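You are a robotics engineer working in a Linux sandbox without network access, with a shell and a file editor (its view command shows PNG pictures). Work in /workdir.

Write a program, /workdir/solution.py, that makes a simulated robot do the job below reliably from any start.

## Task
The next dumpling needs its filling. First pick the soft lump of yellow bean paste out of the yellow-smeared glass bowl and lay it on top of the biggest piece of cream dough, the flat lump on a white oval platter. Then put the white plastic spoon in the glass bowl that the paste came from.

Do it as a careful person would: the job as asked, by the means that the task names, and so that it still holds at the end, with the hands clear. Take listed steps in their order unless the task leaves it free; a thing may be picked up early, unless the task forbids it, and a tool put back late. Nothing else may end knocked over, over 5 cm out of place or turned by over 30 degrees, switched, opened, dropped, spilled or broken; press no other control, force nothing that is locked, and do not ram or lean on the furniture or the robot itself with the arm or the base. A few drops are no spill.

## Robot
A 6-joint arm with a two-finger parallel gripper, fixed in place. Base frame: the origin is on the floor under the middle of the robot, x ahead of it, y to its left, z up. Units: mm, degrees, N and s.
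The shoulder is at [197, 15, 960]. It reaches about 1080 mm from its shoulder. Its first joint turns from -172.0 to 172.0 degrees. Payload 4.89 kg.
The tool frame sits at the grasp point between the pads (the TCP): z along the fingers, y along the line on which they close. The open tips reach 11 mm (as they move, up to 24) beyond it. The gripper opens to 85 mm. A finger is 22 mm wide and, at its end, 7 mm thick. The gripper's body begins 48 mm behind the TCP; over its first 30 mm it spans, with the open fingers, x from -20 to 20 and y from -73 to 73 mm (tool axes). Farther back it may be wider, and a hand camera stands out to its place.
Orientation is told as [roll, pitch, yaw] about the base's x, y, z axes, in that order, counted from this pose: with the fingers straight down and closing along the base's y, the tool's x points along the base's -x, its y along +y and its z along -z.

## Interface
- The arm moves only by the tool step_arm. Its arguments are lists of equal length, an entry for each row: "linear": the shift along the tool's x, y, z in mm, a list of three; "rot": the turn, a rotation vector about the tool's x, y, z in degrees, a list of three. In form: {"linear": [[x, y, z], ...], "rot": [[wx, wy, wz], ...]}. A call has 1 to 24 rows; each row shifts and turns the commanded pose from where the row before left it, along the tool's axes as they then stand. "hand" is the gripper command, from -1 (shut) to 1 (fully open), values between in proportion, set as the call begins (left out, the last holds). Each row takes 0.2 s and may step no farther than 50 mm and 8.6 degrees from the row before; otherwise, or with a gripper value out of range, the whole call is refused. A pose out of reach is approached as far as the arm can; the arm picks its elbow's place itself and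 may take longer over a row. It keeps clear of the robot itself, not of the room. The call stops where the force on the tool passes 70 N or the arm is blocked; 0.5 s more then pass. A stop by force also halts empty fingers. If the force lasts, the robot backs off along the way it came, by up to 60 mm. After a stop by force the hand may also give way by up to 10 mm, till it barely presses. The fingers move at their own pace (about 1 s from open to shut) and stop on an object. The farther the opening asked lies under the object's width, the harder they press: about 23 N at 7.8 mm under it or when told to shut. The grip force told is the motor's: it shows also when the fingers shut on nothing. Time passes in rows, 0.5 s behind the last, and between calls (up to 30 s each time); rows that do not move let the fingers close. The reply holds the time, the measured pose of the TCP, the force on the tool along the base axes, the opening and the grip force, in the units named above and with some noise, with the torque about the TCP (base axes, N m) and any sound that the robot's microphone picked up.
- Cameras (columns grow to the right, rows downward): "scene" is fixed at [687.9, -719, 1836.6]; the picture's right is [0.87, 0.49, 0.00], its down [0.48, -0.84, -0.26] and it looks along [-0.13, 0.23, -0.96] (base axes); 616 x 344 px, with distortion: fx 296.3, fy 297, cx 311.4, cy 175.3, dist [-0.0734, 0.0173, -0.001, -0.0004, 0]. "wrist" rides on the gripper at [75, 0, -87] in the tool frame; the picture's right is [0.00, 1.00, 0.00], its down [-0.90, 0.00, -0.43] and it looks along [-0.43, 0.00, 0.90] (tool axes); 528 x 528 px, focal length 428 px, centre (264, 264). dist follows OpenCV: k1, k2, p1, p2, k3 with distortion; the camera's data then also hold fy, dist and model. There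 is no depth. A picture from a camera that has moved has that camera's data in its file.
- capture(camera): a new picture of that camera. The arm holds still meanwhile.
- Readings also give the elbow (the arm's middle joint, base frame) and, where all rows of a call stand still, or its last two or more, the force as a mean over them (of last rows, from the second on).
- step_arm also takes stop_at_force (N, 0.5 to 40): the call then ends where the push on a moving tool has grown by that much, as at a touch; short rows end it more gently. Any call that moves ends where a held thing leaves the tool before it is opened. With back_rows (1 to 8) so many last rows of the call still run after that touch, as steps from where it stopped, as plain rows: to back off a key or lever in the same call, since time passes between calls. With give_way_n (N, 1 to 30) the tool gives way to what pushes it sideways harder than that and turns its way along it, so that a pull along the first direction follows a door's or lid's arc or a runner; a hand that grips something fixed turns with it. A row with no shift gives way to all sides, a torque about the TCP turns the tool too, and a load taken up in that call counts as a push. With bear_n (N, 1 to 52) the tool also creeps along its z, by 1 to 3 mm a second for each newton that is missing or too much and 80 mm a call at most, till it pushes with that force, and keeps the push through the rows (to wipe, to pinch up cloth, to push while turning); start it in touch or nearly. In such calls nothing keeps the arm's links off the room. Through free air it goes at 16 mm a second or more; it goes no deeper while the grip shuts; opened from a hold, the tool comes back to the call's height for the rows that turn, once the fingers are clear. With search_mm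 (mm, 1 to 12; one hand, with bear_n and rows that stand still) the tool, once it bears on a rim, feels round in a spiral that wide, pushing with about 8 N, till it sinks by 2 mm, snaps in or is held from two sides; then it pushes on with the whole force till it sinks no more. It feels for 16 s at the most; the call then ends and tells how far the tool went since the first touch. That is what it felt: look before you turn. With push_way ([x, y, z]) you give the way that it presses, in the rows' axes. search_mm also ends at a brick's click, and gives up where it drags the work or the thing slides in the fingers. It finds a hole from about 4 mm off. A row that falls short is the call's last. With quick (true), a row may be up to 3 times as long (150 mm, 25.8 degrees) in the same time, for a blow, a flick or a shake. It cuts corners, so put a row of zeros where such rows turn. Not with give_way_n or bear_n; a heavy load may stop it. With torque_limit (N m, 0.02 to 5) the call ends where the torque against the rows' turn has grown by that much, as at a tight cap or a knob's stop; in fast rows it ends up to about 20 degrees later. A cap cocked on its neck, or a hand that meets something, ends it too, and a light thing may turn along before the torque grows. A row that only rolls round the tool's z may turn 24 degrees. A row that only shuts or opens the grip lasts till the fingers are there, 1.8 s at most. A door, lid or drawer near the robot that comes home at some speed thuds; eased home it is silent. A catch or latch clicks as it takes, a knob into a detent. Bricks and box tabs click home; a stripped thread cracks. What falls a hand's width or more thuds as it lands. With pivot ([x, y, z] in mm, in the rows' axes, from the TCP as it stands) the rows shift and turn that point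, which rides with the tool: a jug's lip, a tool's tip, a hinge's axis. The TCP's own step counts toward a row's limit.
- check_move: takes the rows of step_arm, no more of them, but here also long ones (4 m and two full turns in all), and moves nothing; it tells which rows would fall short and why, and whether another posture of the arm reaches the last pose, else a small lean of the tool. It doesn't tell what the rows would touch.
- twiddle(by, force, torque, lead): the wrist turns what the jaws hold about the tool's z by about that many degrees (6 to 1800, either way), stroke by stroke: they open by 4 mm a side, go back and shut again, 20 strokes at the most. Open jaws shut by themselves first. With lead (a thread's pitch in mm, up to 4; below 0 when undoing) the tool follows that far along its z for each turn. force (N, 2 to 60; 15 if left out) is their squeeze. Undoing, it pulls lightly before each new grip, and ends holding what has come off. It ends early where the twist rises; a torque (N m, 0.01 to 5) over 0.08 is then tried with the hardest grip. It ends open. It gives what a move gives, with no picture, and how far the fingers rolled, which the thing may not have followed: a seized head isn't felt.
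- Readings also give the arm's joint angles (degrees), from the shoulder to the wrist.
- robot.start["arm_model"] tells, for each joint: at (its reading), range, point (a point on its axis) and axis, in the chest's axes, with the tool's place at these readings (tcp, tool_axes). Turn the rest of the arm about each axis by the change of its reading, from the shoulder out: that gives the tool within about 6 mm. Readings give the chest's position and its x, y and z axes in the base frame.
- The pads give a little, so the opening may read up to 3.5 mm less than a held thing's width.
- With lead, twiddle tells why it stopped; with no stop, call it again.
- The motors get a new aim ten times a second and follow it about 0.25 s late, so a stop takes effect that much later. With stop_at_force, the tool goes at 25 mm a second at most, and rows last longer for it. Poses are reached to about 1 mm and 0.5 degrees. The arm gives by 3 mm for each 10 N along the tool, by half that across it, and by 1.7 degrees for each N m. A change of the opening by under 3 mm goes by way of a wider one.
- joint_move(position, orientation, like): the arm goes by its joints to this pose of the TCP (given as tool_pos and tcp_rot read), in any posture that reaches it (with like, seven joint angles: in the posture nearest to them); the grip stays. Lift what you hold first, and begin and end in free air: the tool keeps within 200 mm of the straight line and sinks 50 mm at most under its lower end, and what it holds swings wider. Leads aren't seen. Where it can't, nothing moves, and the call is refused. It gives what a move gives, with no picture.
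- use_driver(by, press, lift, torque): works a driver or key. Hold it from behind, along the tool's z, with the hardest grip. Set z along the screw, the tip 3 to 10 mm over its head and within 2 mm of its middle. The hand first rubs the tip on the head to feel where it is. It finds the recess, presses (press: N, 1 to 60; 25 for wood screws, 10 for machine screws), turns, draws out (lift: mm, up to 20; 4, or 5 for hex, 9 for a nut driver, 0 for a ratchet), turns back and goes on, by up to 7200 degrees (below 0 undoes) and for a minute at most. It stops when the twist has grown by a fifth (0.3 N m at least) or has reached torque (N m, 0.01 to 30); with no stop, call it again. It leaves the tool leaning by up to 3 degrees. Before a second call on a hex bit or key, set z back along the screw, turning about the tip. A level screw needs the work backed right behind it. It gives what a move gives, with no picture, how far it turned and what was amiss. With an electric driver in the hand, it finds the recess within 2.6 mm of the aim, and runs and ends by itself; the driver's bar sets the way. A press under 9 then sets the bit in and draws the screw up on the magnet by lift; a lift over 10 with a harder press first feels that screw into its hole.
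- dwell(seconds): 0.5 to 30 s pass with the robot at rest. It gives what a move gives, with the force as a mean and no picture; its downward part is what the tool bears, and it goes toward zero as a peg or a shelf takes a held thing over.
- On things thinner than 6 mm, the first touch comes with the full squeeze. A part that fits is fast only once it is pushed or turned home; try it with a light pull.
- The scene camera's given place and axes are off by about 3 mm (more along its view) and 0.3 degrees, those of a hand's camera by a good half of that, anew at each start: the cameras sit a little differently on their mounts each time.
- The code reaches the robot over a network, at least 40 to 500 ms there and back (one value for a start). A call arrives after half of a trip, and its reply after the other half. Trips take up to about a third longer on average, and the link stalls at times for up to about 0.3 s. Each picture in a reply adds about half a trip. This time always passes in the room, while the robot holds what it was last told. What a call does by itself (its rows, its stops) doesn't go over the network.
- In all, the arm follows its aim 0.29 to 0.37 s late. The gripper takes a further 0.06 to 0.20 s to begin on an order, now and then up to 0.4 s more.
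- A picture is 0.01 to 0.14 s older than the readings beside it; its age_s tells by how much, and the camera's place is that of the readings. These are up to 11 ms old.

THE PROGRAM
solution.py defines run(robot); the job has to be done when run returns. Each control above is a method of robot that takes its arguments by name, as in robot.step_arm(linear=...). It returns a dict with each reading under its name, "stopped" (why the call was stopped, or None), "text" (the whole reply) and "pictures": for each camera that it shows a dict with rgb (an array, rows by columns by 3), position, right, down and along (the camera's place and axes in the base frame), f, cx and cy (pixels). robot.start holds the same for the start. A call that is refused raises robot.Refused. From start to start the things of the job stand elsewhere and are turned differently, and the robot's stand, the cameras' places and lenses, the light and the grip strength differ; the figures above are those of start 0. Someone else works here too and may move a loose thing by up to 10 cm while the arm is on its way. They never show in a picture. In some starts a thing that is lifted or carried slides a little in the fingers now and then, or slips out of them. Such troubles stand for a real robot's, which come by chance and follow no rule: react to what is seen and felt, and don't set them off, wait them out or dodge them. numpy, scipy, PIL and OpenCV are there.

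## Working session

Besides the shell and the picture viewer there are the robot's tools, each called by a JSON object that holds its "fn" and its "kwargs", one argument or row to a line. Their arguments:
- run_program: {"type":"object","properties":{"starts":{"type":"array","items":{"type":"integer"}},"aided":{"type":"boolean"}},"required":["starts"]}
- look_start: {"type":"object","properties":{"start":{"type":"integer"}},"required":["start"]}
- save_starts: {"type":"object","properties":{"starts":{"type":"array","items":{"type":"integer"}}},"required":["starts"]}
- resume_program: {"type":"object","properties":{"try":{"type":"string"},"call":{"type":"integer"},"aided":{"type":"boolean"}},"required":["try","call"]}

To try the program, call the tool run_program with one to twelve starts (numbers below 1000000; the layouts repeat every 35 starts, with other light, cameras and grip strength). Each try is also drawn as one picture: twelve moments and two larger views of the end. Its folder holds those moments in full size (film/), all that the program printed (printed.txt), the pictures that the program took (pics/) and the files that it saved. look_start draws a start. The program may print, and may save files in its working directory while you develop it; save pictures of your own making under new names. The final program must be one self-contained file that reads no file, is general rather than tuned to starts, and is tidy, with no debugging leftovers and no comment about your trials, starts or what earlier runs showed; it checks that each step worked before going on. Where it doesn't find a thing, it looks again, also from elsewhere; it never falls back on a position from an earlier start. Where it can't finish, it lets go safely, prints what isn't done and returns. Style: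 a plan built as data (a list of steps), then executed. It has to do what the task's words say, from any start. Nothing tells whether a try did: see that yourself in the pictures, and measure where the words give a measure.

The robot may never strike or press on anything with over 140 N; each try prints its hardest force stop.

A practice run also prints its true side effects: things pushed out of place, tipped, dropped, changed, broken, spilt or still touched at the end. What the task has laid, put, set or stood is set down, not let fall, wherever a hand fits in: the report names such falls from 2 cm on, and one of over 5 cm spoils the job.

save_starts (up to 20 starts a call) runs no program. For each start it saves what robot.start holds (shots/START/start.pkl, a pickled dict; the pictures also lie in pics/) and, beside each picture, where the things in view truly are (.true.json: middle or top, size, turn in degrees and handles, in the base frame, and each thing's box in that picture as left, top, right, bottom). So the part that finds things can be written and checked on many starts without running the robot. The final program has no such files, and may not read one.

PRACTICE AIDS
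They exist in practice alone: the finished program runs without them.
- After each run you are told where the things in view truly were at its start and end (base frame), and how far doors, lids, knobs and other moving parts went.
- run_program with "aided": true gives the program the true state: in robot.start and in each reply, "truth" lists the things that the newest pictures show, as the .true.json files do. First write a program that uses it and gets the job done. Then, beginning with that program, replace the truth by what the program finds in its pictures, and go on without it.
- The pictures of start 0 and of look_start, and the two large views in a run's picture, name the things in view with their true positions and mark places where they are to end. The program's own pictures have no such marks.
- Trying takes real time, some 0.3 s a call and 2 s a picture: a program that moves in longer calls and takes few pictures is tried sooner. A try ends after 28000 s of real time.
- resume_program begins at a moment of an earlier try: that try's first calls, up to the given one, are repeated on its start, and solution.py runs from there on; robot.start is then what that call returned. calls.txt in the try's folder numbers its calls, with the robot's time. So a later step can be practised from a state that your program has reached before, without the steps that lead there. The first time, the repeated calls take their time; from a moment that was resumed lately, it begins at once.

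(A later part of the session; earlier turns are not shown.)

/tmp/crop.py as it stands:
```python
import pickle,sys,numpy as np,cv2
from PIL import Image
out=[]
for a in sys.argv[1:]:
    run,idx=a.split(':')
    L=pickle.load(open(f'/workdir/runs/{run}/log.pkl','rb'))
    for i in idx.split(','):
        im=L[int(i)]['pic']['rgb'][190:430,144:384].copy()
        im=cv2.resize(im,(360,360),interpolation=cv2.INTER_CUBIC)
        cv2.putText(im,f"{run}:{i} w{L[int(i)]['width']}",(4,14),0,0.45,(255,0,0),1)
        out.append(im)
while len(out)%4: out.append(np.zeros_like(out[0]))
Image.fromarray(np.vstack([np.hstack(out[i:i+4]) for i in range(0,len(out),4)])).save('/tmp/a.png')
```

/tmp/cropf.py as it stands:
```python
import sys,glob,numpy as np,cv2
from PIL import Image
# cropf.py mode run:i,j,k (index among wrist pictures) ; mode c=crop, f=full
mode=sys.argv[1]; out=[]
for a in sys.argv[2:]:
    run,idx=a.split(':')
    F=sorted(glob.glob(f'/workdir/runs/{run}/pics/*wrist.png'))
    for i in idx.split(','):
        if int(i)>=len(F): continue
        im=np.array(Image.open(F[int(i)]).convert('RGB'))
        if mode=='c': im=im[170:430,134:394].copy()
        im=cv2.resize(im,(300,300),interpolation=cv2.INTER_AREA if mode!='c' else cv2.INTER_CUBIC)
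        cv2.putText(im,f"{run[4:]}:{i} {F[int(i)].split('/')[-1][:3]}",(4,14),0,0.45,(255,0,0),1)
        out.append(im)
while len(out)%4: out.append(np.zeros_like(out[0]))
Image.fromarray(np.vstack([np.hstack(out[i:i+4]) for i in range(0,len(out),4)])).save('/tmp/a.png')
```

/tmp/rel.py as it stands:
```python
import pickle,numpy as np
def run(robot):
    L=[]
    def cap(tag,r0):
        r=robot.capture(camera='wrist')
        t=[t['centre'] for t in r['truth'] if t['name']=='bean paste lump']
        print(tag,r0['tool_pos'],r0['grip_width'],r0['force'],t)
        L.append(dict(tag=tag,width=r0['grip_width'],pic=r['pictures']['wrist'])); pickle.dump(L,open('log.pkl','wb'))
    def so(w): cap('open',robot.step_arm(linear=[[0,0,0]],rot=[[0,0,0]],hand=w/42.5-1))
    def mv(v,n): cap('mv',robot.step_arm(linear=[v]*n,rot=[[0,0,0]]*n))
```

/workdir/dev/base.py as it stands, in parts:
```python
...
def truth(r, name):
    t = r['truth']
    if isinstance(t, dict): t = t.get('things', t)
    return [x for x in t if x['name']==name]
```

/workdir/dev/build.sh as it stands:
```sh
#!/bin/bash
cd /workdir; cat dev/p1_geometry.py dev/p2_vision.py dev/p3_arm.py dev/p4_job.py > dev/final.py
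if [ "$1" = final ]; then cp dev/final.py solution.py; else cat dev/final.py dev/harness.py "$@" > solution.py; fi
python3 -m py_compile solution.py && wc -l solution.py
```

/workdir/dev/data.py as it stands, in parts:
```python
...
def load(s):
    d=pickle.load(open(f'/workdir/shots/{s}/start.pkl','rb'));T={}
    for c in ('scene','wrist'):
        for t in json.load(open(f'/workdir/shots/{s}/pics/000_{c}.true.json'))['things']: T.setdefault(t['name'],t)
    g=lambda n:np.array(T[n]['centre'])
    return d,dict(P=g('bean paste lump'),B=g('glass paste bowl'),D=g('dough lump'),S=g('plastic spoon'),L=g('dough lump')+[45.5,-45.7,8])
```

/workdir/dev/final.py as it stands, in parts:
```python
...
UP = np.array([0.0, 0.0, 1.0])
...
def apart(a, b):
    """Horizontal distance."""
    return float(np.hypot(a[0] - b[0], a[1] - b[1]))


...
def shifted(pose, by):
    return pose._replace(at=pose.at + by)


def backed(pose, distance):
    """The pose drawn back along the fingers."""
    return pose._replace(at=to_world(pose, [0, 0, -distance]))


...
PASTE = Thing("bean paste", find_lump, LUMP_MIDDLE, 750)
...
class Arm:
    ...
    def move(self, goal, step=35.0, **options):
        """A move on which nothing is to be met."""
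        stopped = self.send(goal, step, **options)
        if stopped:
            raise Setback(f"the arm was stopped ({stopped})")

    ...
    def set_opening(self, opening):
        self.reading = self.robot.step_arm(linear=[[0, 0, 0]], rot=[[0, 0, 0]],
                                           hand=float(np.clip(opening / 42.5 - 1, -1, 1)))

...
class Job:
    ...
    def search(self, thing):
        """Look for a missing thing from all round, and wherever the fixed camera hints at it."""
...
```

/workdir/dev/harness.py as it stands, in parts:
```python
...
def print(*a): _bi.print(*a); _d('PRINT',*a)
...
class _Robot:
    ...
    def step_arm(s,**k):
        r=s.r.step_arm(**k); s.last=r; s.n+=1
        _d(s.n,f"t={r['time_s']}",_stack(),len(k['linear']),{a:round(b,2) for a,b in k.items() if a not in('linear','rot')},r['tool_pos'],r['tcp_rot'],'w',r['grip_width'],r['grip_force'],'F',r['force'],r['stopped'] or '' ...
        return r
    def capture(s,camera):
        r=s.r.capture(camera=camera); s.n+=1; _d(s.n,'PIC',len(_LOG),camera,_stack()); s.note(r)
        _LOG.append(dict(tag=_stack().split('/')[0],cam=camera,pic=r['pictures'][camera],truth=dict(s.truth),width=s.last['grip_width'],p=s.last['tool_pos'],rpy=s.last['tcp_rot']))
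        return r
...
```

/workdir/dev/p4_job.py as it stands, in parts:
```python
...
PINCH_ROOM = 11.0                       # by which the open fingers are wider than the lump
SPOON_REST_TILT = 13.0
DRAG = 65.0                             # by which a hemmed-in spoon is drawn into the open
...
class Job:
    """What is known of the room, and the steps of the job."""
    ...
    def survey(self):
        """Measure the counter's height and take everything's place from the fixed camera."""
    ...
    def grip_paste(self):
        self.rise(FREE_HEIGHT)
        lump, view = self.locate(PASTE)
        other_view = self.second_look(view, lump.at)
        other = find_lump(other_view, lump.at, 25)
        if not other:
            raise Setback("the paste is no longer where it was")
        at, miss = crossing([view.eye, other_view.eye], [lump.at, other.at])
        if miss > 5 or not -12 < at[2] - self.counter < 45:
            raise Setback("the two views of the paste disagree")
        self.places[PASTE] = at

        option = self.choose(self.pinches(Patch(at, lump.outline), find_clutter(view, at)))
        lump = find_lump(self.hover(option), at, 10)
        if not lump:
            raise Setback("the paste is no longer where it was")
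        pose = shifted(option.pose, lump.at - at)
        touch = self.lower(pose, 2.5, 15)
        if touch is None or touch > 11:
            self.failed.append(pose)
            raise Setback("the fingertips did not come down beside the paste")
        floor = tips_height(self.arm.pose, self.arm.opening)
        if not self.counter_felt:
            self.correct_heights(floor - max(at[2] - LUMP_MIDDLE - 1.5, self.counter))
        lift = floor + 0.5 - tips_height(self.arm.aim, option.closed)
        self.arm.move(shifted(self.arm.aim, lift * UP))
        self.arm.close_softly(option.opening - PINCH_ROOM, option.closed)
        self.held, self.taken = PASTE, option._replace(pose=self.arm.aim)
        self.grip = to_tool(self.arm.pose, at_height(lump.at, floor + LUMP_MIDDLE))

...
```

View /tmp/a.png

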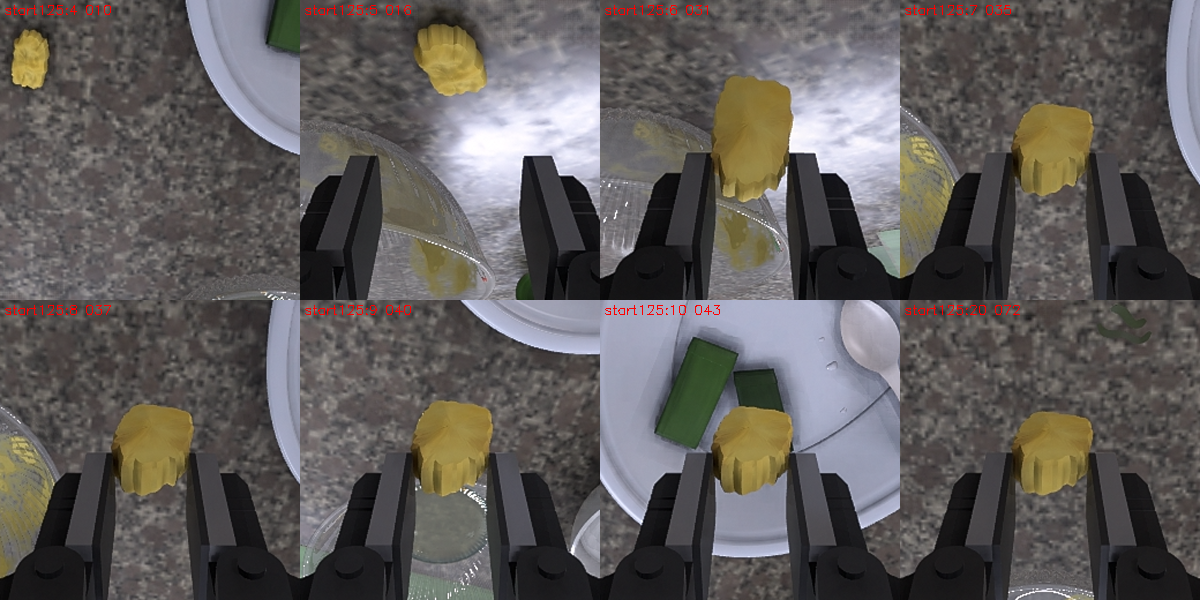

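```bash
cd /workdir; python3 /tmp/cropf.py c 055_start121:5,6,8,9 055_start124:5,6,8,9 055_start120:5,6,7,8,9,10,11,12,13,14,15,16
```

```text
(no output)
```

View /tmp/a.png

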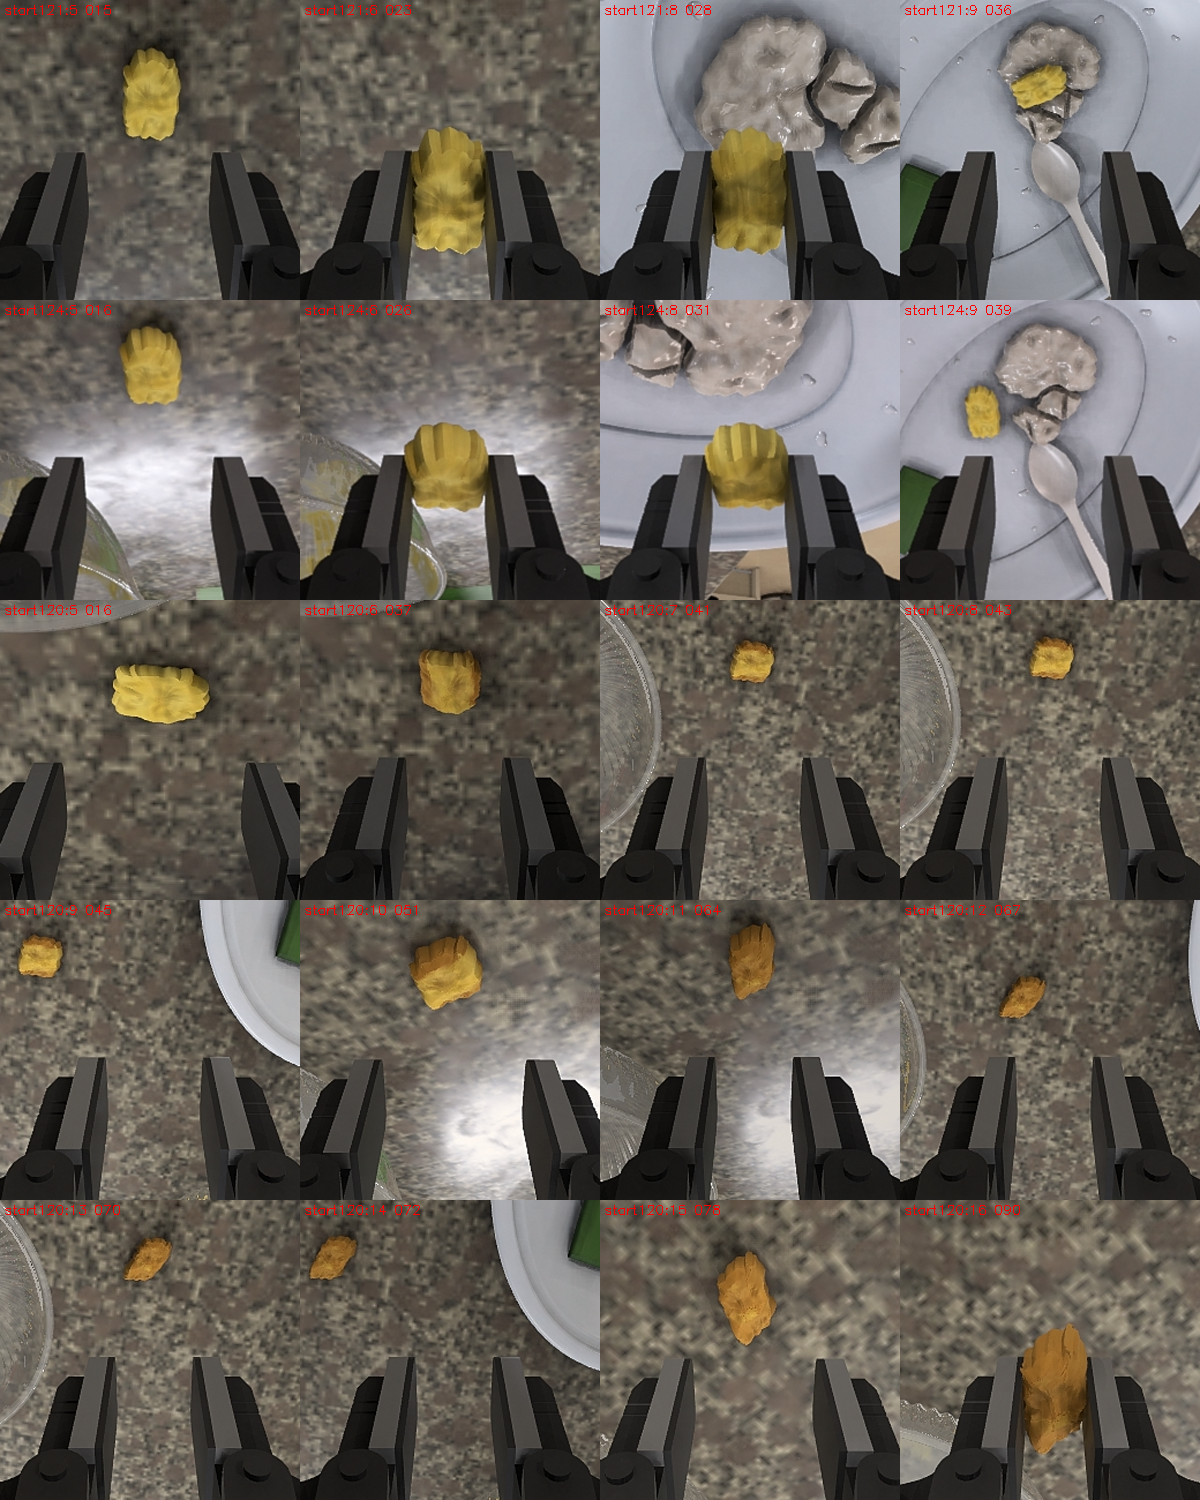

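```bash
cd /workdir; sed -n 20,30p runs/055_start121/calls.txt | tr '\n' ';'; echo; sed -n 22,33p runs/055_start124/calls.txt | tr '\n' ';'; (cat /tmp/rel.py; echo "    cap('low',robot.start); so(robot.start['grip_width']+9); mv([0,0,-2],4); mv([0,0,-15],2)") > solution.py; python3 - <<'EOF'
import json
for r,i in (('121','028'),('124','031')):
    j=json.load(open(f'/workdir/runs/055_start{r}/pics/{i}_wrist.json')); print({k:j[k] for k in j if k in('position','along')})
EOF
```

```text
20 39.9 s capture;21 43.9 s step_arm;22 43.9 s capture;23 46.3 s step_arm;24 48.8 s step_arm;25 50.0 s step_arm;26 52.5 s step_arm;27 56.2 s step_arm;28 56.3 s capture;29 58.3 s step_arm;30 58.3 s capture;
22 46.2 s capture;23 50.6 s step_arm;24 50.9 s capture;25 53.5 s step_arm;26 56.3 s step_arm;27 57.5 s step_arm;28 60.5 s step_arm;29 64.6 s step_arm;30 64.9 s capture;31 66.9 s step_arm;32 67.2 s capture;33 69.1 s step_arm;{'position': [765.8, -203.5, 970.1], 'along': [-0.1341, -0.4102, -0.902]}
{'position': [698.6, -371.6, 932.1], 'along': [0.324, 0.7006, -0.6358]}
```

{"fn": "resume_program", "kwargs": {
  "try": "055_start121",
  "call": 24,
  "aided": true
}}

```text
start 121: the program ran to its end; ended at 53 s after 7 calls; force stops 0; side effects: none; picture: runs/056_start121/film.png
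truly, at the start (base frame, mm): bean paste lump middle [741.0, -560.0, 805.0]; dough lump middle [748.0, -277.0, 810.0]; plastic spoon middle [859.0, -298.0, 823.0], turned -174.0 degrees; glass paste bowl middle [704.0, -759.0, 832.0], turned -56.0 degrees; dinner plate middle [368.0, -820.0, 812.0], turned -135.0 degrees
truly, at the end (base frame, mm): bean paste lump middle [739.0, -318.0, 811.0]; dough lump middle [748.0, -277.0, 810.0]; plastic spoon middle [859.0, -298.0, 823.0], turned -174.0 degrees; glass paste bowl middle [704.0, -759.0, 832.0], turned -56.0 degrees; dough piece middle [776.0, -280.0, 811.0]; dough piece middle [784.0, -298.0, 811.0]; oval platter middle [793.0, -323.0, 818.0], turned -151.0 degrees; untied leaf parcel middle [842.0, -380.0, 810.0]; untied leaf parcel middle [810.0, -410.0, 811.0]; rice bowl middle [1049.0, -452.0, 826.0], turned -135.0 degrees; tied leaf parcel middle [1089.0, -186.0, 810.0]; tied leaf parcel middle [1099.0, -218.0, 813.0]; leaf tie middle [1119.0, -260.0, 817.0]; glass oil bowl middle [992.0, -579.0, 832.0], turned -135.0 degrees; tied leaf parcel middle [1127.0, -189.0, 810.0]; leaf shred middle [1049.0, -546.0, 801.0]
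truly, parts that move: top island drawer unit drawer slides from 0 (shut) to 475 (open) mm: 0 at the start, 0 to 0 on the way, 0 at the end; second island drawer unit drawer slides from 0 (shut) to 475 (open) mm: 0 at the start, 0 to 0 on the way, 0 at the end
low [743.2, -275.5, 842.5] 18.9 [0.3, 0.7, 0.3] [[742.0, -277.0, 823.0]]
open [743.2, -275.5, 842.5] 27.3 [0.5, 0.5, -0.3] [[745.0, -279.0, 821.0]]
mv [743.1, -275.4, 850.7] 27.3 [-0.3, 0.2, -0.5] [[745.0, -280.0, 824.0]]
mv [742.8, -276.5, 880.8] 27.3 [0.0, -0.5, -0.4] [[739.0, -318.0, 812.0]]
```

{"fn": "resume_program", "kwargs": {
  "try": "055_start124",
  "call": 26,
  "aided": true
}}

```text
start 124: the program ran to its end; ended at 61 s after 7 calls; force stops 0; side effects: none; picture: runs/057_start124/film.png
truly, at the start (base frame, mm): bean paste lump middle [741.0, -560.0, 805.0]; dough lump middle [748.0, -277.0, 810.0]; plastic spoon middle [859.0, -298.0, 823.0], turned -174.0 degrees; glass paste bowl middle [721.0, -680.0, 832.0], turned -168.0 degrees; dough piece middle [776.0, -280.0, 811.0]; dough piece middle [784.0, -298.0, 811.0]; oval platter middle [793.0, -323.0, 818.0], turned -150.0 degrees; untied leaf parcel middle [810.0, -410.0, 811.0]; untied leaf parcel middle [842.0, -380.0, 810.0]
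truly, at the end (base frame, mm): bean paste lump middle [757.0, -289.0, 820.0]; dough lump middle [748.0, -277.0, 810.0]; plastic spoon middle [859.0, -298.0, 823.0], turned -174.0 degrees; glass paste bowl middle [721.0, -680.0, 832.0], turned -168.0 degrees; dough piece middle [776.0, -280.0, 811.0]; dough piece middle [784.0, -298.0, 811.0]; oval platter middle [793.0, -323.0, 818.0], turned -150.0 degrees; untied leaf parcel middle [842.0, -380.0, 810.0]; untied leaf parcel middle [810.0, -410.0, 811.0]; rice bowl middle [1049.0, -452.0, 826.0], turned -135.0 degrees; tied leaf parcel middle [1089.0, -185.0, 810.0]; tied leaf parcel middle [1099.0, -218.0, 813.0]; glass oil bowl middle [992.0, -579.0, 832.0], turned -135.0 degrees; leaf tie middle [1119.0, -260.0, 817.0]; leaf shred middle [1049.0, -546.0, 801.0]; tied leaf parcel middle [1127.0, -188.0, 810.0]
truly, parts that move: top island drawer unit drawer slides from 0 (shut) to 475 (open) mm: 0 at the start, 0 to 0 on the way, 0 at the end; second island drawer unit drawer slides from 0 (shut) to 475 (open) mm: 0 at the start, 0 to 0 on the way, 0 at the end
low [742.9, -278.7, 844.8] 20.0 [0.2, 0.1, -0.3] [[745.0, -274.0, 823.0]]
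open [742.9, -278.7, 844.9] 28.2 [-0.6, -0.1, 0.3] [[747.0, -276.0, 822.0]]
mv [741.6, -281.2, 851.5] 28.2 [-0.2, -0.1, -0.1] [[747.0, -277.0, 824.0]]
mv [736.4, -292.0, 878.7] 28.2 [0.5, -0.7, -0.1] [[757.0, -289.0, 820.0]]
```

```bash
cd /workdir; python3 /tmp/crop.py 056_start121:0,1,2,3 057_start124:0,1,2,3
```

```text
(no output)
```

View /tmp/a.png

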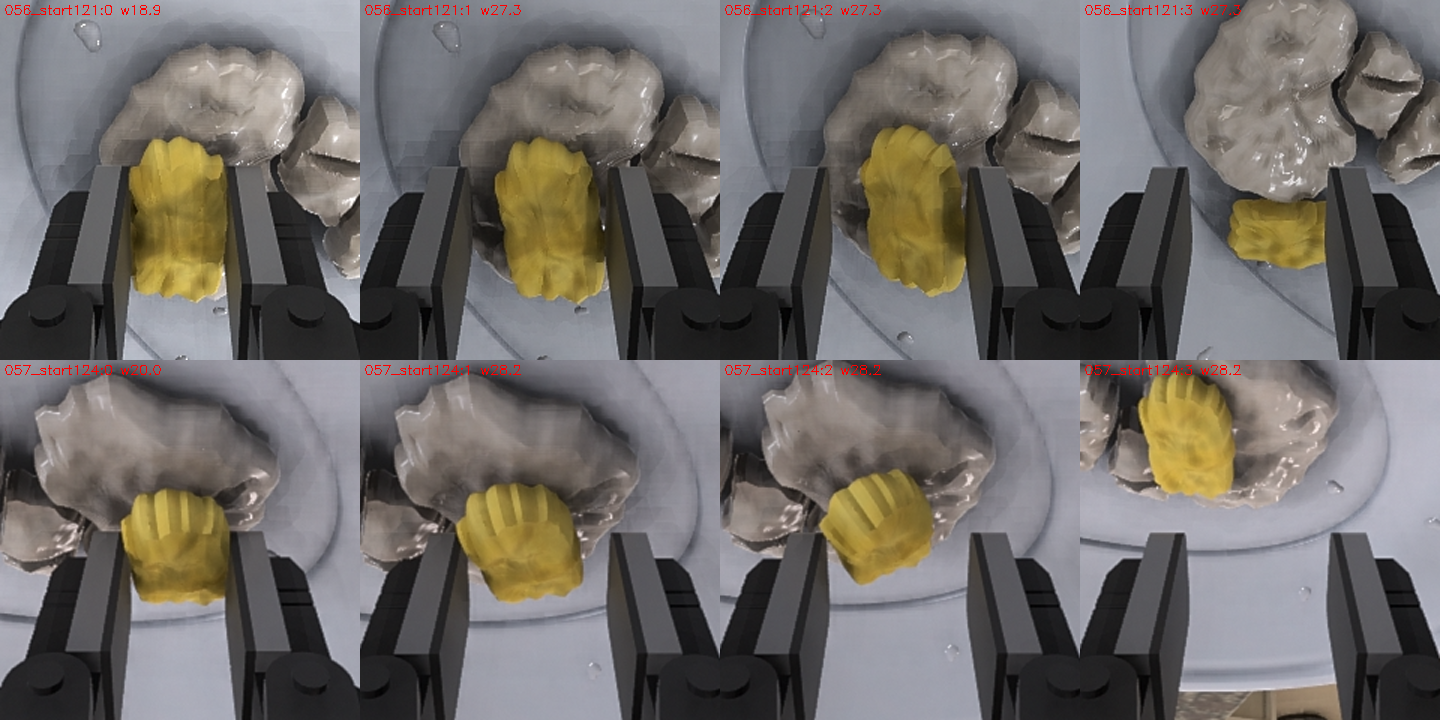

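```bash
cd /workdir; (cat /tmp/rel.py; cat <<'EOF'
    from scipy.spatial.transform import Rotation as R
    A=R.from_euler('xyz',robot.start['tcp_rot'],degrees=True).as_matrix()@np.diag([-1,1,-1])
    mv((np.array([0,0,-1.0])@A).tolist(),3); so(robot.start['grip_width']+9); mv([0,0,-2],4); mv([0,0,-15],2)
EOF
) > solution.py
```

```text
(no output)
```

{"fn": "resume_program", "kwargs": {
  "try": "055_start121",
  "call": 24,
  "aided": true
}}

```text
start 121: the program ran to its end; ended at 54 s after 8 calls; force stops 0; side effects: none; picture: runs/058_start121/film.png
truly, at the start (base frame, mm): bean paste lump middle [741.0, -560.0, 805.0]; dough lump middle [748.0, -277.0, 810.0]; plastic spoon middle [859.0, -298.0, 823.0], turned -174.0 degrees; glass paste bowl middle [704.0, -759.0, 832.0], turned -56.0 degrees; dinner plate middle [368.0, -820.0, 812.0], turned -135.0 degrees
truly, at the end (base frame, mm): bean paste lump middle [741.0, -316.0, 812.0]; dough lump middle [748.0, -277.0, 810.0]; plastic spoon middle [859.0, -298.0, 823.0], turned -174.0 degrees; glass paste bowl middle [704.0, -759.0, 832.0], turned -56.0 degrees; dough piece middle [776.0, -280.0, 811.0]; dough piece middle [784.0, -298.0, 811.0]; oval platter middle [793.0, -323.0, 818.0], turned -151.0 degrees; untied leaf parcel middle [842.0, -380.0, 810.0]; untied leaf parcel middle [810.0, -410.0, 811.0]; rice bowl middle [1049.0, -452.0, 826.0], turned -135.0 degrees; tied leaf parcel middle [1089.0, -186.0, 810.0]; tied leaf parcel middle [1099.0, -218.0, 813.0]; leaf tie middle [1119.0, -260.0, 817.0]; glass oil bowl middle [992.0, -579.0, 832.0], turned -135.0 degrees; tied leaf parcel middle [1127.0, -189.0, 810.0]; leaf shred middle [1049.0, -546.0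, 801.0]
mv [743.1, -275.5, 839.9] 18.9 [0.0, 0.4, 1.7] [[743.0, -277.0, 821.0]]
open [743.1, -275.5, 839.9] 27.5 [0.0, 0.7, 0.3] [[744.0, -280.0, 821.0]]
mv [743.3, -275.4, 847.6] 27.5 [0.3, -0.3, -0.2] [[744.0, -280.0, 823.0]]
mv [743.4, -275.5, 877.5] 27.5 [0.6, 0.7, -0.6] [[741.0, -316.0, 813.0]]
```

{"fn": "resume_program", "kwargs": {
  "try": "055_start124",
  "call": 26,
  "aided": true
}}

```text
start 124: the program ran to its end; ended at 63 s after 8 calls; force stops 0; side effects: none; picture: runs/059_start124/film.png
truly, at the start (base frame, mm): bean paste lump middle [741.0, -560.0, 805.0]; dough lump middle [748.0, -277.0, 810.0]; plastic spoon middle [859.0, -298.0, 823.0], turned -174.0 degrees; glass paste bowl middle [721.0, -680.0, 832.0], turned -168.0 degrees; dough piece middle [776.0, -280.0, 811.0]; dough piece middle [784.0, -298.0, 811.0]; oval platter middle [793.0, -323.0, 818.0], turned -150.0 degrees; untied leaf parcel middle [810.0, -410.0, 811.0]; untied leaf parcel middle [842.0, -380.0, 810.0]
truly, at the end (base frame, mm): bean paste lump middle [746.0, -274.0, 821.0]; dough lump middle [748.0, -277.0, 810.0]; plastic spoon middle [859.0, -298.0, 823.0], turned -174.0 degrees; glass paste bowl middle [721.0, -680.0, 832.0], turned -168.0 degrees; dough piece middle [776.0, -280.0, 811.0]; dough piece middle [784.0, -298.0, 811.0]; oval platter middle [793.0, -323.0, 818.0], turned -150.0 degrees; untied leaf parcel middle [842.0, -380.0, 810.0]; untied leaf parcel middle [810.0, -410.0, 811.0]; rice bowl middle [1049.0, -452.0, 826.0], turned -135.0 degrees; tied leaf parcel middle [1089.0, -185.0, 810.0]; tied leaf parcel middle [1099.0, -218.0, 813.0]; glass oil bowl middle [992.0, -579.0, 832.0], turned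 -135.0 degrees; leaf tie middle [1119.0, -260.0, 817.0]; leaf shred middle [1049.0, -546.0, 801.0]; tied leaf parcel middle [1127.0, -188.0, 810.0]
mv [742.9, -278.5, 841.8] 20.0 [-0.1, 0.2, -0.7] [[745.0, -274.0, 821.0]]
open [742.9, -278.5, 841.8] 28.8 [-0.3, -0.2, -0.1] [[746.0, -274.0, 821.0]]
mv [741.2, -281.4, 849.3] 28.5 [0.2, -0.2, -0.6] [[746.0, -274.0, 821.0]]
mv [736.1, -293.4, 876.1] 28.8 [0.0, 0.2, 0.5] [[746.0, -274.0, 821.0]]
```

```bash
cd /workdir; python3 /tmp/crop.py 058_start121:0,1,2,3 059_start124:0,1,2,3
```

```text
(no output)
```

View /tmp/a.png

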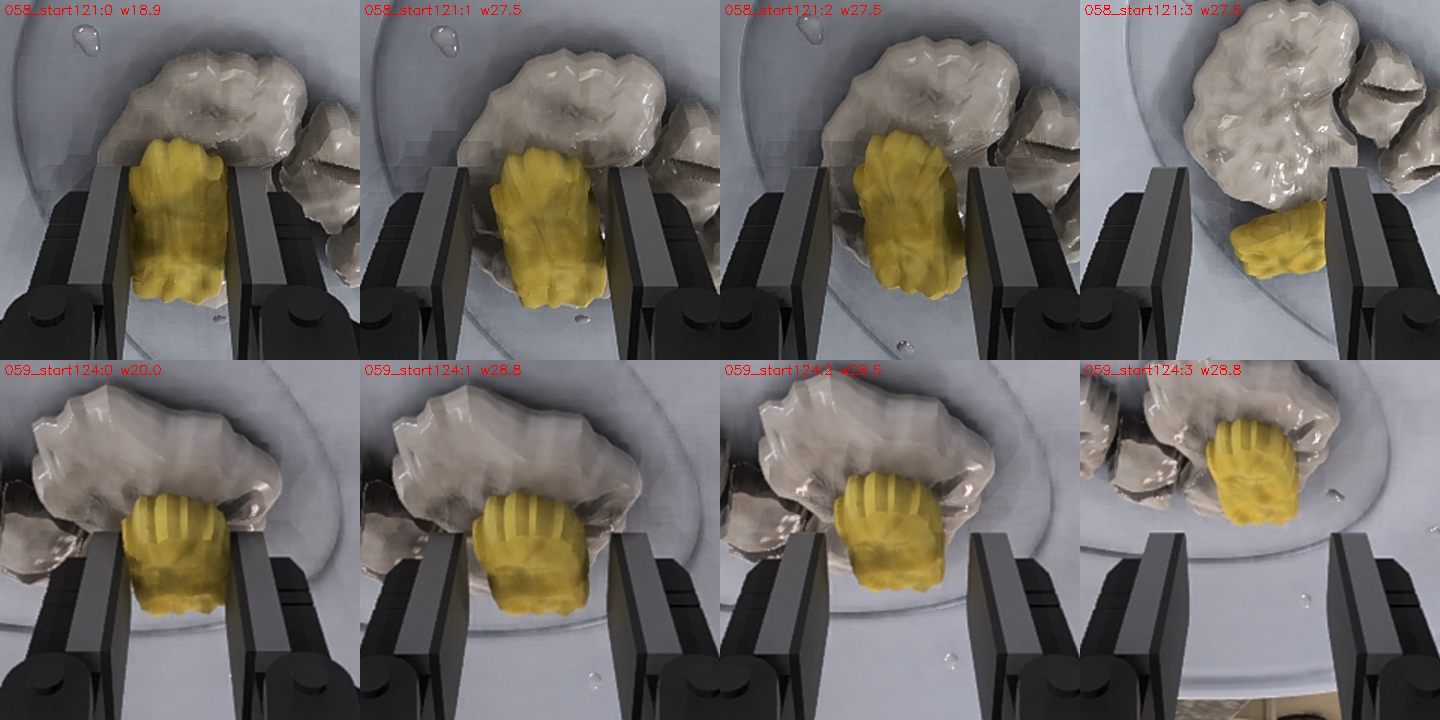

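```bash
cd /workdir; cat > /tmp/rel2.py <<'EOF'
import pickle,numpy as np
from scipy.spatial.transform import Rotation as R
def run(robot):
    L=[]; W=robot.start['grip_width']
    ax=lambda r:R.from_euler('xyz',r['tcp_rot'],degrees=True).as_matrix()@np.diag([-1,1,-1])
    A=ax(robot.start)
    def cap(tag,r0):
        r=robot.capture(camera='wrist')
        t=[t['centre'] for t in r['truth'] if t['name']=='bean paste lump'][0]
        print(tag,r0['grip_width'],r0['force'][2],t,np.round((np.array(t)-r0['tool_pos'])@ax(r0),1))
        L.append(dict(tag=tag,width=r0['grip_width'],pic=r['pictures']['wrist'])); pickle.dump(L,open('log.pkl','wb'))
    def so(w,c=1):
        r=robot.step_arm(linear=[[0,0,0]],rot=[[0,0,0]],hand=w/42.5-1)
        if c: cap('open',r)
    def mv(v,n,c=1,rot=[0,0,0],**k):
        r=robot.step_arm(linear=[list(v)]*n,rot=[rot]*n,**k)
        if c: cap('mv',r)
    W3=lambda x,y,z:(np.array([x,y,z],float)@A).tolist()
EOF
(cat /tmp/rel2.py; cat <<'EOF'
    mv(W3(0,0,-1),3,0); so(W+9); so(W+1,0); so(W+9); so(W-1.5,0); so(W+9); mv([3,0,0],2); mv([-3,0,0],2); mv([0,0,0],3,rot=[0,0,7]); mv([0,0,0],3,rot=[0,0,-7]); mv([0,0,-15],2)
EOF
) > solution.py
```

```text
(no output)
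```

{"fn": "resume_program", "kwargs": {
  "try": "055_start121",
  "call": 24,
  "aided": true
}}

```text
start 121: the program ran to its end; ended at 63 s after 19 calls; force stops 0; side effects: none; picture: runs/060_start121/film.png
truly, at the start (base frame, mm): bean paste lump middle [741.0, -560.0, 805.0]; dough lump middle [748.0, -277.0, 810.0]; plastic spoon middle [859.0, -298.0, 823.0], turned -174.0 degrees; glass paste bowl middle [704.0, -759.0, 832.0], turned -56.0 degrees; dinner plate middle [368.0, -820.0, 812.0], turned -135.0 degrees
truly, at the end (base frame, mm): bean paste lump middle [755.0, -312.0, 813.0]; dough lump middle [748.0, -277.0, 810.0]; plastic spoon middle [859.0, -298.0, 823.0], turned -174.0 degrees; glass paste bowl middle [704.0, -759.0, 832.0], turned -56.0 degrees; dough piece middle [776.0, -280.0, 811.0]; dough piece middle [784.0, -298.0, 811.0]; oval platter middle [793.0, -323.0, 818.0], turned -151.0 degrees; untied leaf parcel middle [842.0, -380.0, 810.0]; untied leaf parcel middle [810.0, -410.0, 811.0]; rice bowl middle [1049.0, -452.0, 826.0], turned -135.0 degrees; tied leaf parcel middle [1089.0, -186.0, 810.0]; tied leaf parcel middle [1099.0, -218.0, 813.0]; leaf tie middle [1119.0, -260.0, 817.0]; glass oil bowl middle [992.0, -579.0, 832.0], turned -135.0 degrees; tied leaf parcel middle [1127.0, -189.0, 810.0]; leaf shred middle [1049.0, -546.0, 801.0]
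open 27.4 -1.0 [744.0, -280.0, 821.0] [-4.   2.3 19.3]
open 27.3 0.6 [744.0, -280.0, 821.0] [-4.   2.2 19.3]
open 28.3 -0.4 [744.0, -281.0, 821.0] [-5.   2.5 19.3]
mv 28.3 0.7 [744.0, -279.0, 821.0] [-8.8  2.4 19. ]
mv 28.3 -0.4 [745.0, -281.0, 821.0] [-4.4  3.5 19.2]
mv 28.3 -0.5 [744.0, -281.0, 821.0] [-3.5  4.3 18.7]
mv 28.3 -0.3 [745.0, -281.0, 821.0] [-4.5  3.7 18.8]
mv 28.3 -0.1 [755.0, -312.0, 813.0] [-30.7  22.7  56.6]
```

```bash
cd /workdir; python3 /tmp/crop.py 060_start121:0,1,2,3,4,5,6,7
```

```text
(no output)
```

View /tmp/a.png

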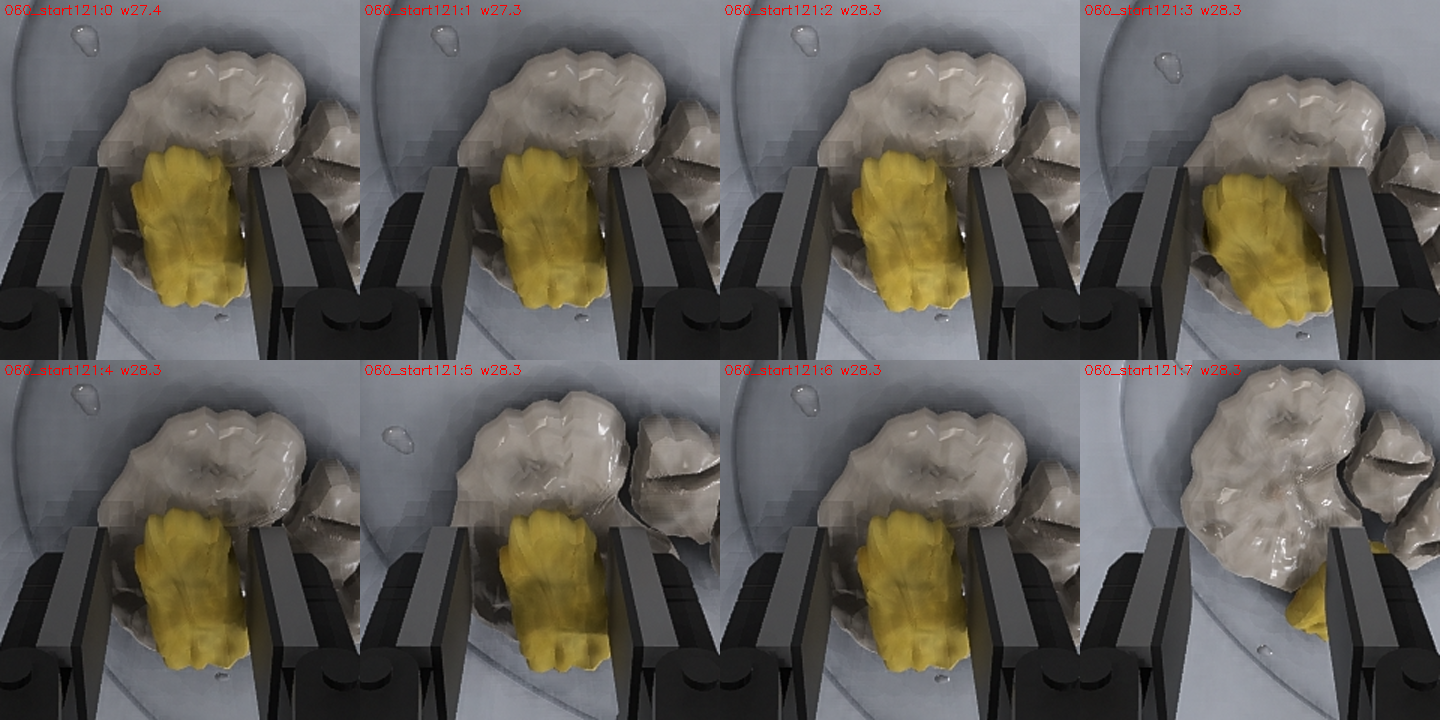

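```bash
cd /workdir; python3 - <<'EOF'
p='dev/p4_job.py'; s=open(p).read()
s=s.replace("lift = floor + 0.5 - tips_height","lift = floor + TIP_GAP - tips_height")
s=s.replace("SPOON_REST_TILT = 13.0","TIP_GAP = 1.2                           # under the fingertips as they pinch\nSPOON_REST_TILT = 13.0")
open(p,'w').write(s)
EOF
cat > dev/stick.py <<'EOF'
REGIMES=[(0.5,19.0),(1.2,19.0),(2.5,19.0)]; N=12
def run(robot):
    global TIP_GAP
    R=_Robot(robot); job=Job(R); job.survey(); out=[]
    first=int(robot.start['tool_pos'][0]*10)%len(REGIMES)
    def true():
        R.capture(camera='wrist'); return np.array(R.truth['bean paste lump']['centre'],float)
    pin=job.pinches
    for k in range(N):
        TIP_GAP,cl=REGIMES[(k+first)%len(REGIMES)]
        job.pinches=lambda l,c:(o._replace(closed=cl) for o in pin(l,c) if o.opening<40)
        try: job.grip_paste()
        except Setback as e: out.append(str(e)[:20]); break
        arm=job.arm; p=arm.aim; w=arm.opening
        arm.move(shifted(p,25*UP),10.0); a=true()
        arm.move(shifted(p,1.0*UP),5.0)
        arm.set_opening(w+9); job.held=None
        arm.move(backed(arm.aim,45),15.0); b=true()
        job.places[PASTE]=b
        d=apart(a,b); out.append('%s/%s:o%.0f w%.1f%s d%.0f%s'%(TIP_GAP,cl,job.taken.opening,w,' LOST' if a[2]<820 else '',d,' STUCK' if d>5 else ''))
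        if b[2]>806.5: out.append('side'); break
    print(' | '.join(out)); _pk.dump(_LOG[-6:],open('log.pkl','wb'))
EOF
dev/build.sh dev/stick.py
```

```text
1186 solution.py
```

{"fn": "run_program", "kwargs": {
  "starts": [121,118,126,122],
  "aided": true
}}

```text
start 121: the program ran to its end; ended at 404 s after 255 calls; force stops 0; side effects: none; picture: runs/061_start121/film.png
truly, at the start (base frame, mm): bean paste lump middle [741.0, -560.0, 805.0]; dough lump middle [748.0, -277.0, 810.0]; plastic spoon middle [859.0, -298.0, 823.0], turned -174.0 degrees; glass paste bowl middle [704.0, -759.0, 832.0], turned -56.0 degrees; dinner plate middle [368.0, -820.0, 812.0], turned -135.0 degrees
truly, at the end (base frame, mm): bean paste lump middle [725.0, -551.0, 806.0]; dough lump middle [748.0, -277.0, 810.0]; plastic spoon middle [859.0, -298.0, 823.0], turned -174.0 degrees; glass paste bowl middle [704.0, -759.0, 832.0], turned -56.0 degrees; untied leaf parcel middle [810.0, -410.0, 811.0]; untied leaf parcel middle [842.0, -380.0, 810.0]; oval platter middle [793.0, -323.0, 818.0], turned -151.0 degrees; dough piece middle [784.0, -298.0, 811.0]; glass oil bowl middle [992.0, -579.0, 832.0], turned -135.0 degrees; dough piece middle [776.0, -280.0, 811.0]; leaf shred middle [1049.0, -546.0, 801.0]; rice bowl middle [1049.0, -452.0, 826.0], turned -135.0 degrees; banana leaf middle [1044.0, -712.0, 801.0]; banana leaf middle [1063.0, -726.0, 808.0]
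truly, parts that move: top island drawer unit drawer slides from 0 (shut) to 475 (open) mm: 0 at the start, 0 to 0 on the way, 0 at the end
2.5/19.0:o32 w18.9 d1 | 0.5/19.0:o32 w18.7 d23 STUCK | 1.2/19.0:o35 w18.7 d1 | 2.5/19.0:o35 w18.7 d0 | 0.5/19.0:o35 w19.3 d1 | 1.2/19.0:o35 w19.2 d1 | 2.5/19.0:o35 w19.3 d22 STUCK | 0.5/19.0:o34 w19.3 d1 | 1.2/19.0:o34 w19.1 d1 | 2.5/19.0:o34 w19.2 d1 | 0.5/19.0:o34 w18.9 d39 STUCK | 1.2/19.0:o33 w19.2 d0

start 118: the program ran to its end; ended at 384 s after 241 calls; force stops 0; side effects: none; picture: runs/061_start118/film.png
truly, at the start (base frame, mm): bean paste lump middle [706.0, -524.0, 805.0]; dough lump middle [712.0, -242.0, 810.0]; plastic spoon middle [824.0, -263.0, 823.0], turned -174.0 degrees; glass paste bowl middle [532.0, -643.0, 832.0], turned 143.0 degrees; dough piece middle [741.0, -245.0, 811.0]; dough piece middle [749.0, -263.0, 811.0]; oval platter middle [758.0, -288.0, 818.0], turned -150.0 degrees; untied leaf parcel middle [806.0, -345.0, 810.0]; untied leaf parcel middle [775.0, -374.0, 811.0]
truly, at the end (base frame, mm): bean paste lump middle [707.0, -541.0, 805.0]; dough lump middle [712.0, -242.0, 810.0]; plastic spoon middle [824.0, -263.0, 823.0], turned -174.0 degrees; glass paste bowl middle [532.0, -643.0, 832.0], turned 143.0 degrees; untied leaf parcel middle [775.0, -374.0, 811.0]; untied leaf parcel middle [806.0, -345.0, 810.0]; glass oil bowl middle [956.0, -544.0, 832.0], turned -135.0 degrees; oval platter middle [758.0, -288.0, 818.0], turned -150.0 degrees; dough piece middle [749.0, -263.0, 811.0]; dough piece middle [741.0, -245.0, 811.0]; leaf shred middle [1013.0, -510.0, 801.0]; rice bowl middle [1013.0, -417.0, 826.0], turned -135.0 degrees;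 banana leaf middle [1009.0, -677.0, 801.0]; banana leaf middle [1028.0, -691.0, 808.0]; dinner plate middle [332.0, -785.0, 812.0], turned -135.0 degrees
truly, parts that move: top island drawer unit drawer slides from 0 (shut) to 475 (open) mm: 0 at the start, 0 to 0 on the way, 0 at the end
1.2/19.0:o33 w18.5 d1 | 2.5/19.0:o33 w19.0 d1 | 0.5/19.0:o32 w18.8 d1 | 1.2/19.0:o33 w19.1 d1 | 2.5/19.0:o32 w19.5 d1 | 0.5/19.0:o33 w19.3 d1 | 1.2/19.0:o34 w19.2 d1 | 2.5/19.0:o33 w19.7 d1 | 0.5/19.0:o33 w19.3 LOST d1 | 1.2/19.0:o31 w18.9 LOST d3 | 2.5/19.0:o35 w18.8 LOST d1 | 0.5/19.0:o34 w19.0 d2

start 126: the program ran to its end; ended at 386 s after 231 calls; force stops 0; side effects: none; picture: runs/061_start126/film.png
truly, at the start (base frame, mm): bean paste lump middle [741.0, -489.0, 805.0]; dough lump middle [748.0, -207.0, 810.0]; plastic spoon middle [859.0, -227.0, 823.0], turned -174.0 degrees; glass paste bowl middle [693.0, -711.0, 832.0], turned -86.0 degrees
truly, at the end (base frame, mm): bean paste lump middle [756.0, -495.0, 805.0]; dough lump middle [748.0, -207.0, 810.0]; plastic spoon middle [859.0, -227.0, 823.0], turned -174.0 degrees; glass paste bowl middle [693.0, -711.0, 832.0], turned -86.0 degrees; untied leaf parcel middle [810.0, -339.0, 811.0]; untied leaf parcel middle [842.0, -309.0, 810.0]; glass oil bowl middle [992.0, -508.0, 832.0], turned -135.0 degrees; oval platter middle [793.0, -252.0, 818.0], turned -150.0 degrees; dough piece middle [784.0, -228.0, 811.0]; dough piece middle [776.0, -209.0, 811.0]; leaf shred middle [1049.0, -475.0, 801.0]; rice bowl middle [1049.0, -381.0, 826.0], turned -135.0 degrees; banana leaf middle [1045.0, -641.0, 801.0]; banana leaf middle [1063.0, -655.0, 808.0]
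truly, parts that move: top island drawer unit drawer slides from 0 (shut) to 475 (open) mm: 0 at the start, 0 to 0 on the way, 0 at the end
0.5/19.0:o32 w19.5 d0 | 1.2/19.0:o32 w19.2 d1 | 2.5/19.0:o32 w19.2 d0 | 0.5/19.0:o32 w19.4 d25 STUCK | 1.2/19.0:o33 w19.2 d1 | 2.5/19.0:o32 w19.7 d1 | 0.5/19.0:o32 w19.9 d1 | 1.2/19.0:o33 w19.7 d2 | 2.5/19.0:o32 w16.6 d1 | 0.5/19.0:o31 w18.5 d1 | 1.2/19.0:o31 w18.7 LOST d1 | 2.5/19.0:o32 w18.8 LOST d0

start 122: the program ran to its end; ended at 385 s after 233 calls; force stops 0; side effects: none; picture: runs/061_start122/film.png
truly, at the start (base frame, mm): bean paste lump middle [706.0, -524.0, 805.0]; dough lump middle [712.0, -242.0, 810.0]; plastic spoon middle [824.0, -263.0, 823.0], turned -174.0 degrees; glass paste bowl middle [579.0, -632.0, 832.0], turned 179.0 degrees; dough piece middle [741.0, -245.0, 811.0]
truly, at the end (base frame, mm): bean paste lump middle [715.0, -504.0, 805.0]; dough lump middle [712.0, -242.0, 810.0]; plastic spoon middle [824.0, -263.0, 823.0], turned -174.0 degrees; glass paste bowl middle [579.0, -632.0, 832.0], turned 179.0 degrees; untied leaf parcel middle [775.0, -374.0, 811.0]; untied leaf parcel middle [806.0, -345.0, 810.0]; oval platter middle [758.0, -288.0, 818.0], turned -150.0 degrees; glass oil bowl middle [956.0, -544.0, 832.0], turned -135.0 degrees; dough piece middle [749.0, -263.0, 811.0]; dough piece middle [741.0, -245.0, 811.0]; leaf shred middle [1013.0, -510.0, 801.0]; rice bowl middle [1013.0, -417.0, 826.0], turned -135.0 degrees; banana leaf middle [1009.0, -677.0, 801.0]; banana leaf middle [1028.0, -691.0, 808.0]
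truly, parts that move: top island drawer unit drawer slides from 0 (shut) to 475 (open) mm: 0 at the start, 0 to 0 on the way, 0 at the end
1.2/19.0:o33 w18.7 d1 | 2.5/19.0:o32 w19.1 d1 | 0.5/19.0:o32 w19.3 d1 | 1.2/19.0:o32 w19.4 d0 | 2.5/19.0:o32 w19.3 d0 | 0.5/19.0:o32 w19.2 d1 | 1.2/19.0:o33 w19.2 d1 | 2.5/19.0:o33 w19.2 d0 | 0.5/19.0:o33 w19.9 d2 | 1.2/19.0:o33 w19.7 d1 | 2.5/19.0:o33 w19.6 d0 | 0.5/19.0:o33 w19.9 d1
```

```bash
cd /workdir; (cat dev/final_v1.py dev/harness.py; echo "del PLAN[3:]; PLAN[2]=PLAN[2]._replace(tries=1)") > solution.py
```

```text
(no output)
```

{"fn": "run_program", "kwargs": {
  "starts": [120],
  "aided": true
}}

```text
start 120: the program ran to its end; ended at 90 s after 36 calls; force stops 0; side effects: none; picture: runs/062_start120/film.png
truly, at the start (base frame, mm): bean paste lump middle [741.0, -489.0, 805.0]; dough lump middle [748.0, -207.0, 810.0]; plastic spoon middle [859.0, -227.0, 823.0], turned -174.0 degrees; glass paste bowl middle [677.0, -602.0, 832.0], turned 70.0 degrees; dough piece middle [776.0, -209.0, 811.0]
truly, at the end (base frame, mm): bean paste lump middle [744.0, -205.0, 822.0]; dough lump middle [748.0, -207.0, 810.0]; plastic spoon middle [859.0, -227.0, 823.0], turned -174.0 degrees; glass paste bowl middle [677.0, -602.0, 832.0], turned 70.0 degrees; dough piece middle [776.0, -209.0, 811.0]; dough piece middle [784.0, -228.0, 811.0]; oval platter middle [793.0, -252.0, 818.0], turned -150.0 degrees; untied leaf parcel middle [842.0, -309.0, 810.0]; untied leaf parcel middle [810.0, -339.0, 811.0]; leaf shred middle [588.0, -397.0, 801.0]; rice bowl middle [1049.0, -381.0, 826.0], turned -135.0 degrees; tied leaf parcel middle [1089.0, -115.0, 810.0]; tied leaf parcel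 middle [1099.0, -147.0, 813.0]; leaf tie middle [1119.0, -189.0, 817.0]; glass oil bowl middle [992.0, -508.0, 832.0], turned -135.0 degrees; tied leaf parcel middle [1127.0, -118.0, 810.0]
truly, parts that move: top island drawer unit drawer slides from 0 (shut) to 475 (open) mm: 0 at the start, 0 to 0 on the way, 0 at the end
Done: the paste lies on the dough and the spoon in the paste bowl.
```

```bash
cd /workdir; grep -E "close_softly|choose|PRINT|TRUE bean" runs/062_start120/debug.txt | sed -E 's/\[[-0-9., ]+\] \[[-0-9., ]+\] w/w/' | cut -c1-150 | head -30; grep -h -E "close_softly" runs/0{48,49,50}_*/debug.txt | python3 -c "
import sys,re,numpy as np
E=[]
for l in sys.stdin:
    h=float(re.search(r\"'hand': ([-\d.]+)\",l)[1]); w=float(re.search(r' w ([\d.]+)',l)[1]); E.append(w-(h+1)*42.5)
print(len(E),np.percentile(E,[0,2,10,50,90,100]).round(1))"
```

```text
      TRUE bean paste lump [741.0, -489.0, 805.0] None None
       choose (27.2, (array([ 743.3, -488.4,  822.8]), 399.0, 0.0), 47.4, 25.467597039744007, 'counter', 799.5)
16 t=44.6 grip_paste/close_softly/set_opening 1 {'hand': -0.19} w 34.3 0.1 F [-0.4, -0.2, -0.1]  
17 t=46.0 grip_paste/close_softly/set_opening 1 {'hand': 0.03} w 44.3 0.1 F [-0.3, 0.8, -0.1]  
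18 t=47.5 grip_paste/close_softly/set_opening 1 {'hand': -0.23} w 32.5 0.4 F [-0.2, 0.2, -0.1]  
19 t=48.9 grip_paste/close_softly/set_opening 1 {'hand': -0.01} w 42.5 0.0 F [-0.6, -0.3, -0.1]  
20 t=50.5 grip_paste/close_softly/set_opening 1 {'hand': -0.27} w 31.3 0.6 F [0.2, 0.9, 0.5]  
21 t=52.2 grip_paste/close_softly/set_opening 1 {'hand': -0.06} w 40.2 0.1 F [0.1, 0.8, 0.3]  
22 t=58.2 grip_paste/close_softly/set_opening 1 {'hand': -0.32} w 29.6 0.3 F [0.6, 0.1, -0.3]  
23 t=60.0 grip_paste/close_softly/set_opening 1 {'hand': -0.1} w 38.2 0.1 F [-0.2, -0.6, 0.0]  
24 t=66.1 grip_paste/close_softly/set_opening 1 {'hand': -0.36} w 27.6 0.0 F [0.6, 0.7, 0.8]  
25 t=67.5 grip_paste/close_softly/set_opening 1 {'hand': -0.14} w 36.0 0.0 F [0.6, 0.8, -0.5]  
26 t=69.1 grip_paste/close_softly/set_opening 1 {'hand': -0.4} w 25.7 0.8 F [-0.3, 0.0, 0.2]  
      TRUE bean paste lump [742.0, -489.0, 883.0] None None
      TRUE bean paste lump [766.0, -215.0, 869.0] None None
       choose (27.4, (array([ 744.6, -205.2,  842.5]), -21.1, -0.0), 34.7, None, 'counter', 799.9)
      TRUE bean paste lump [744.0, -202.0, 863.0] None None
PRINT Done: the paste lies on the dough and the spoon in the paste bowl.
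162 [-2.7 -0.8 -0.5  0.1  0.6  0.9]
```

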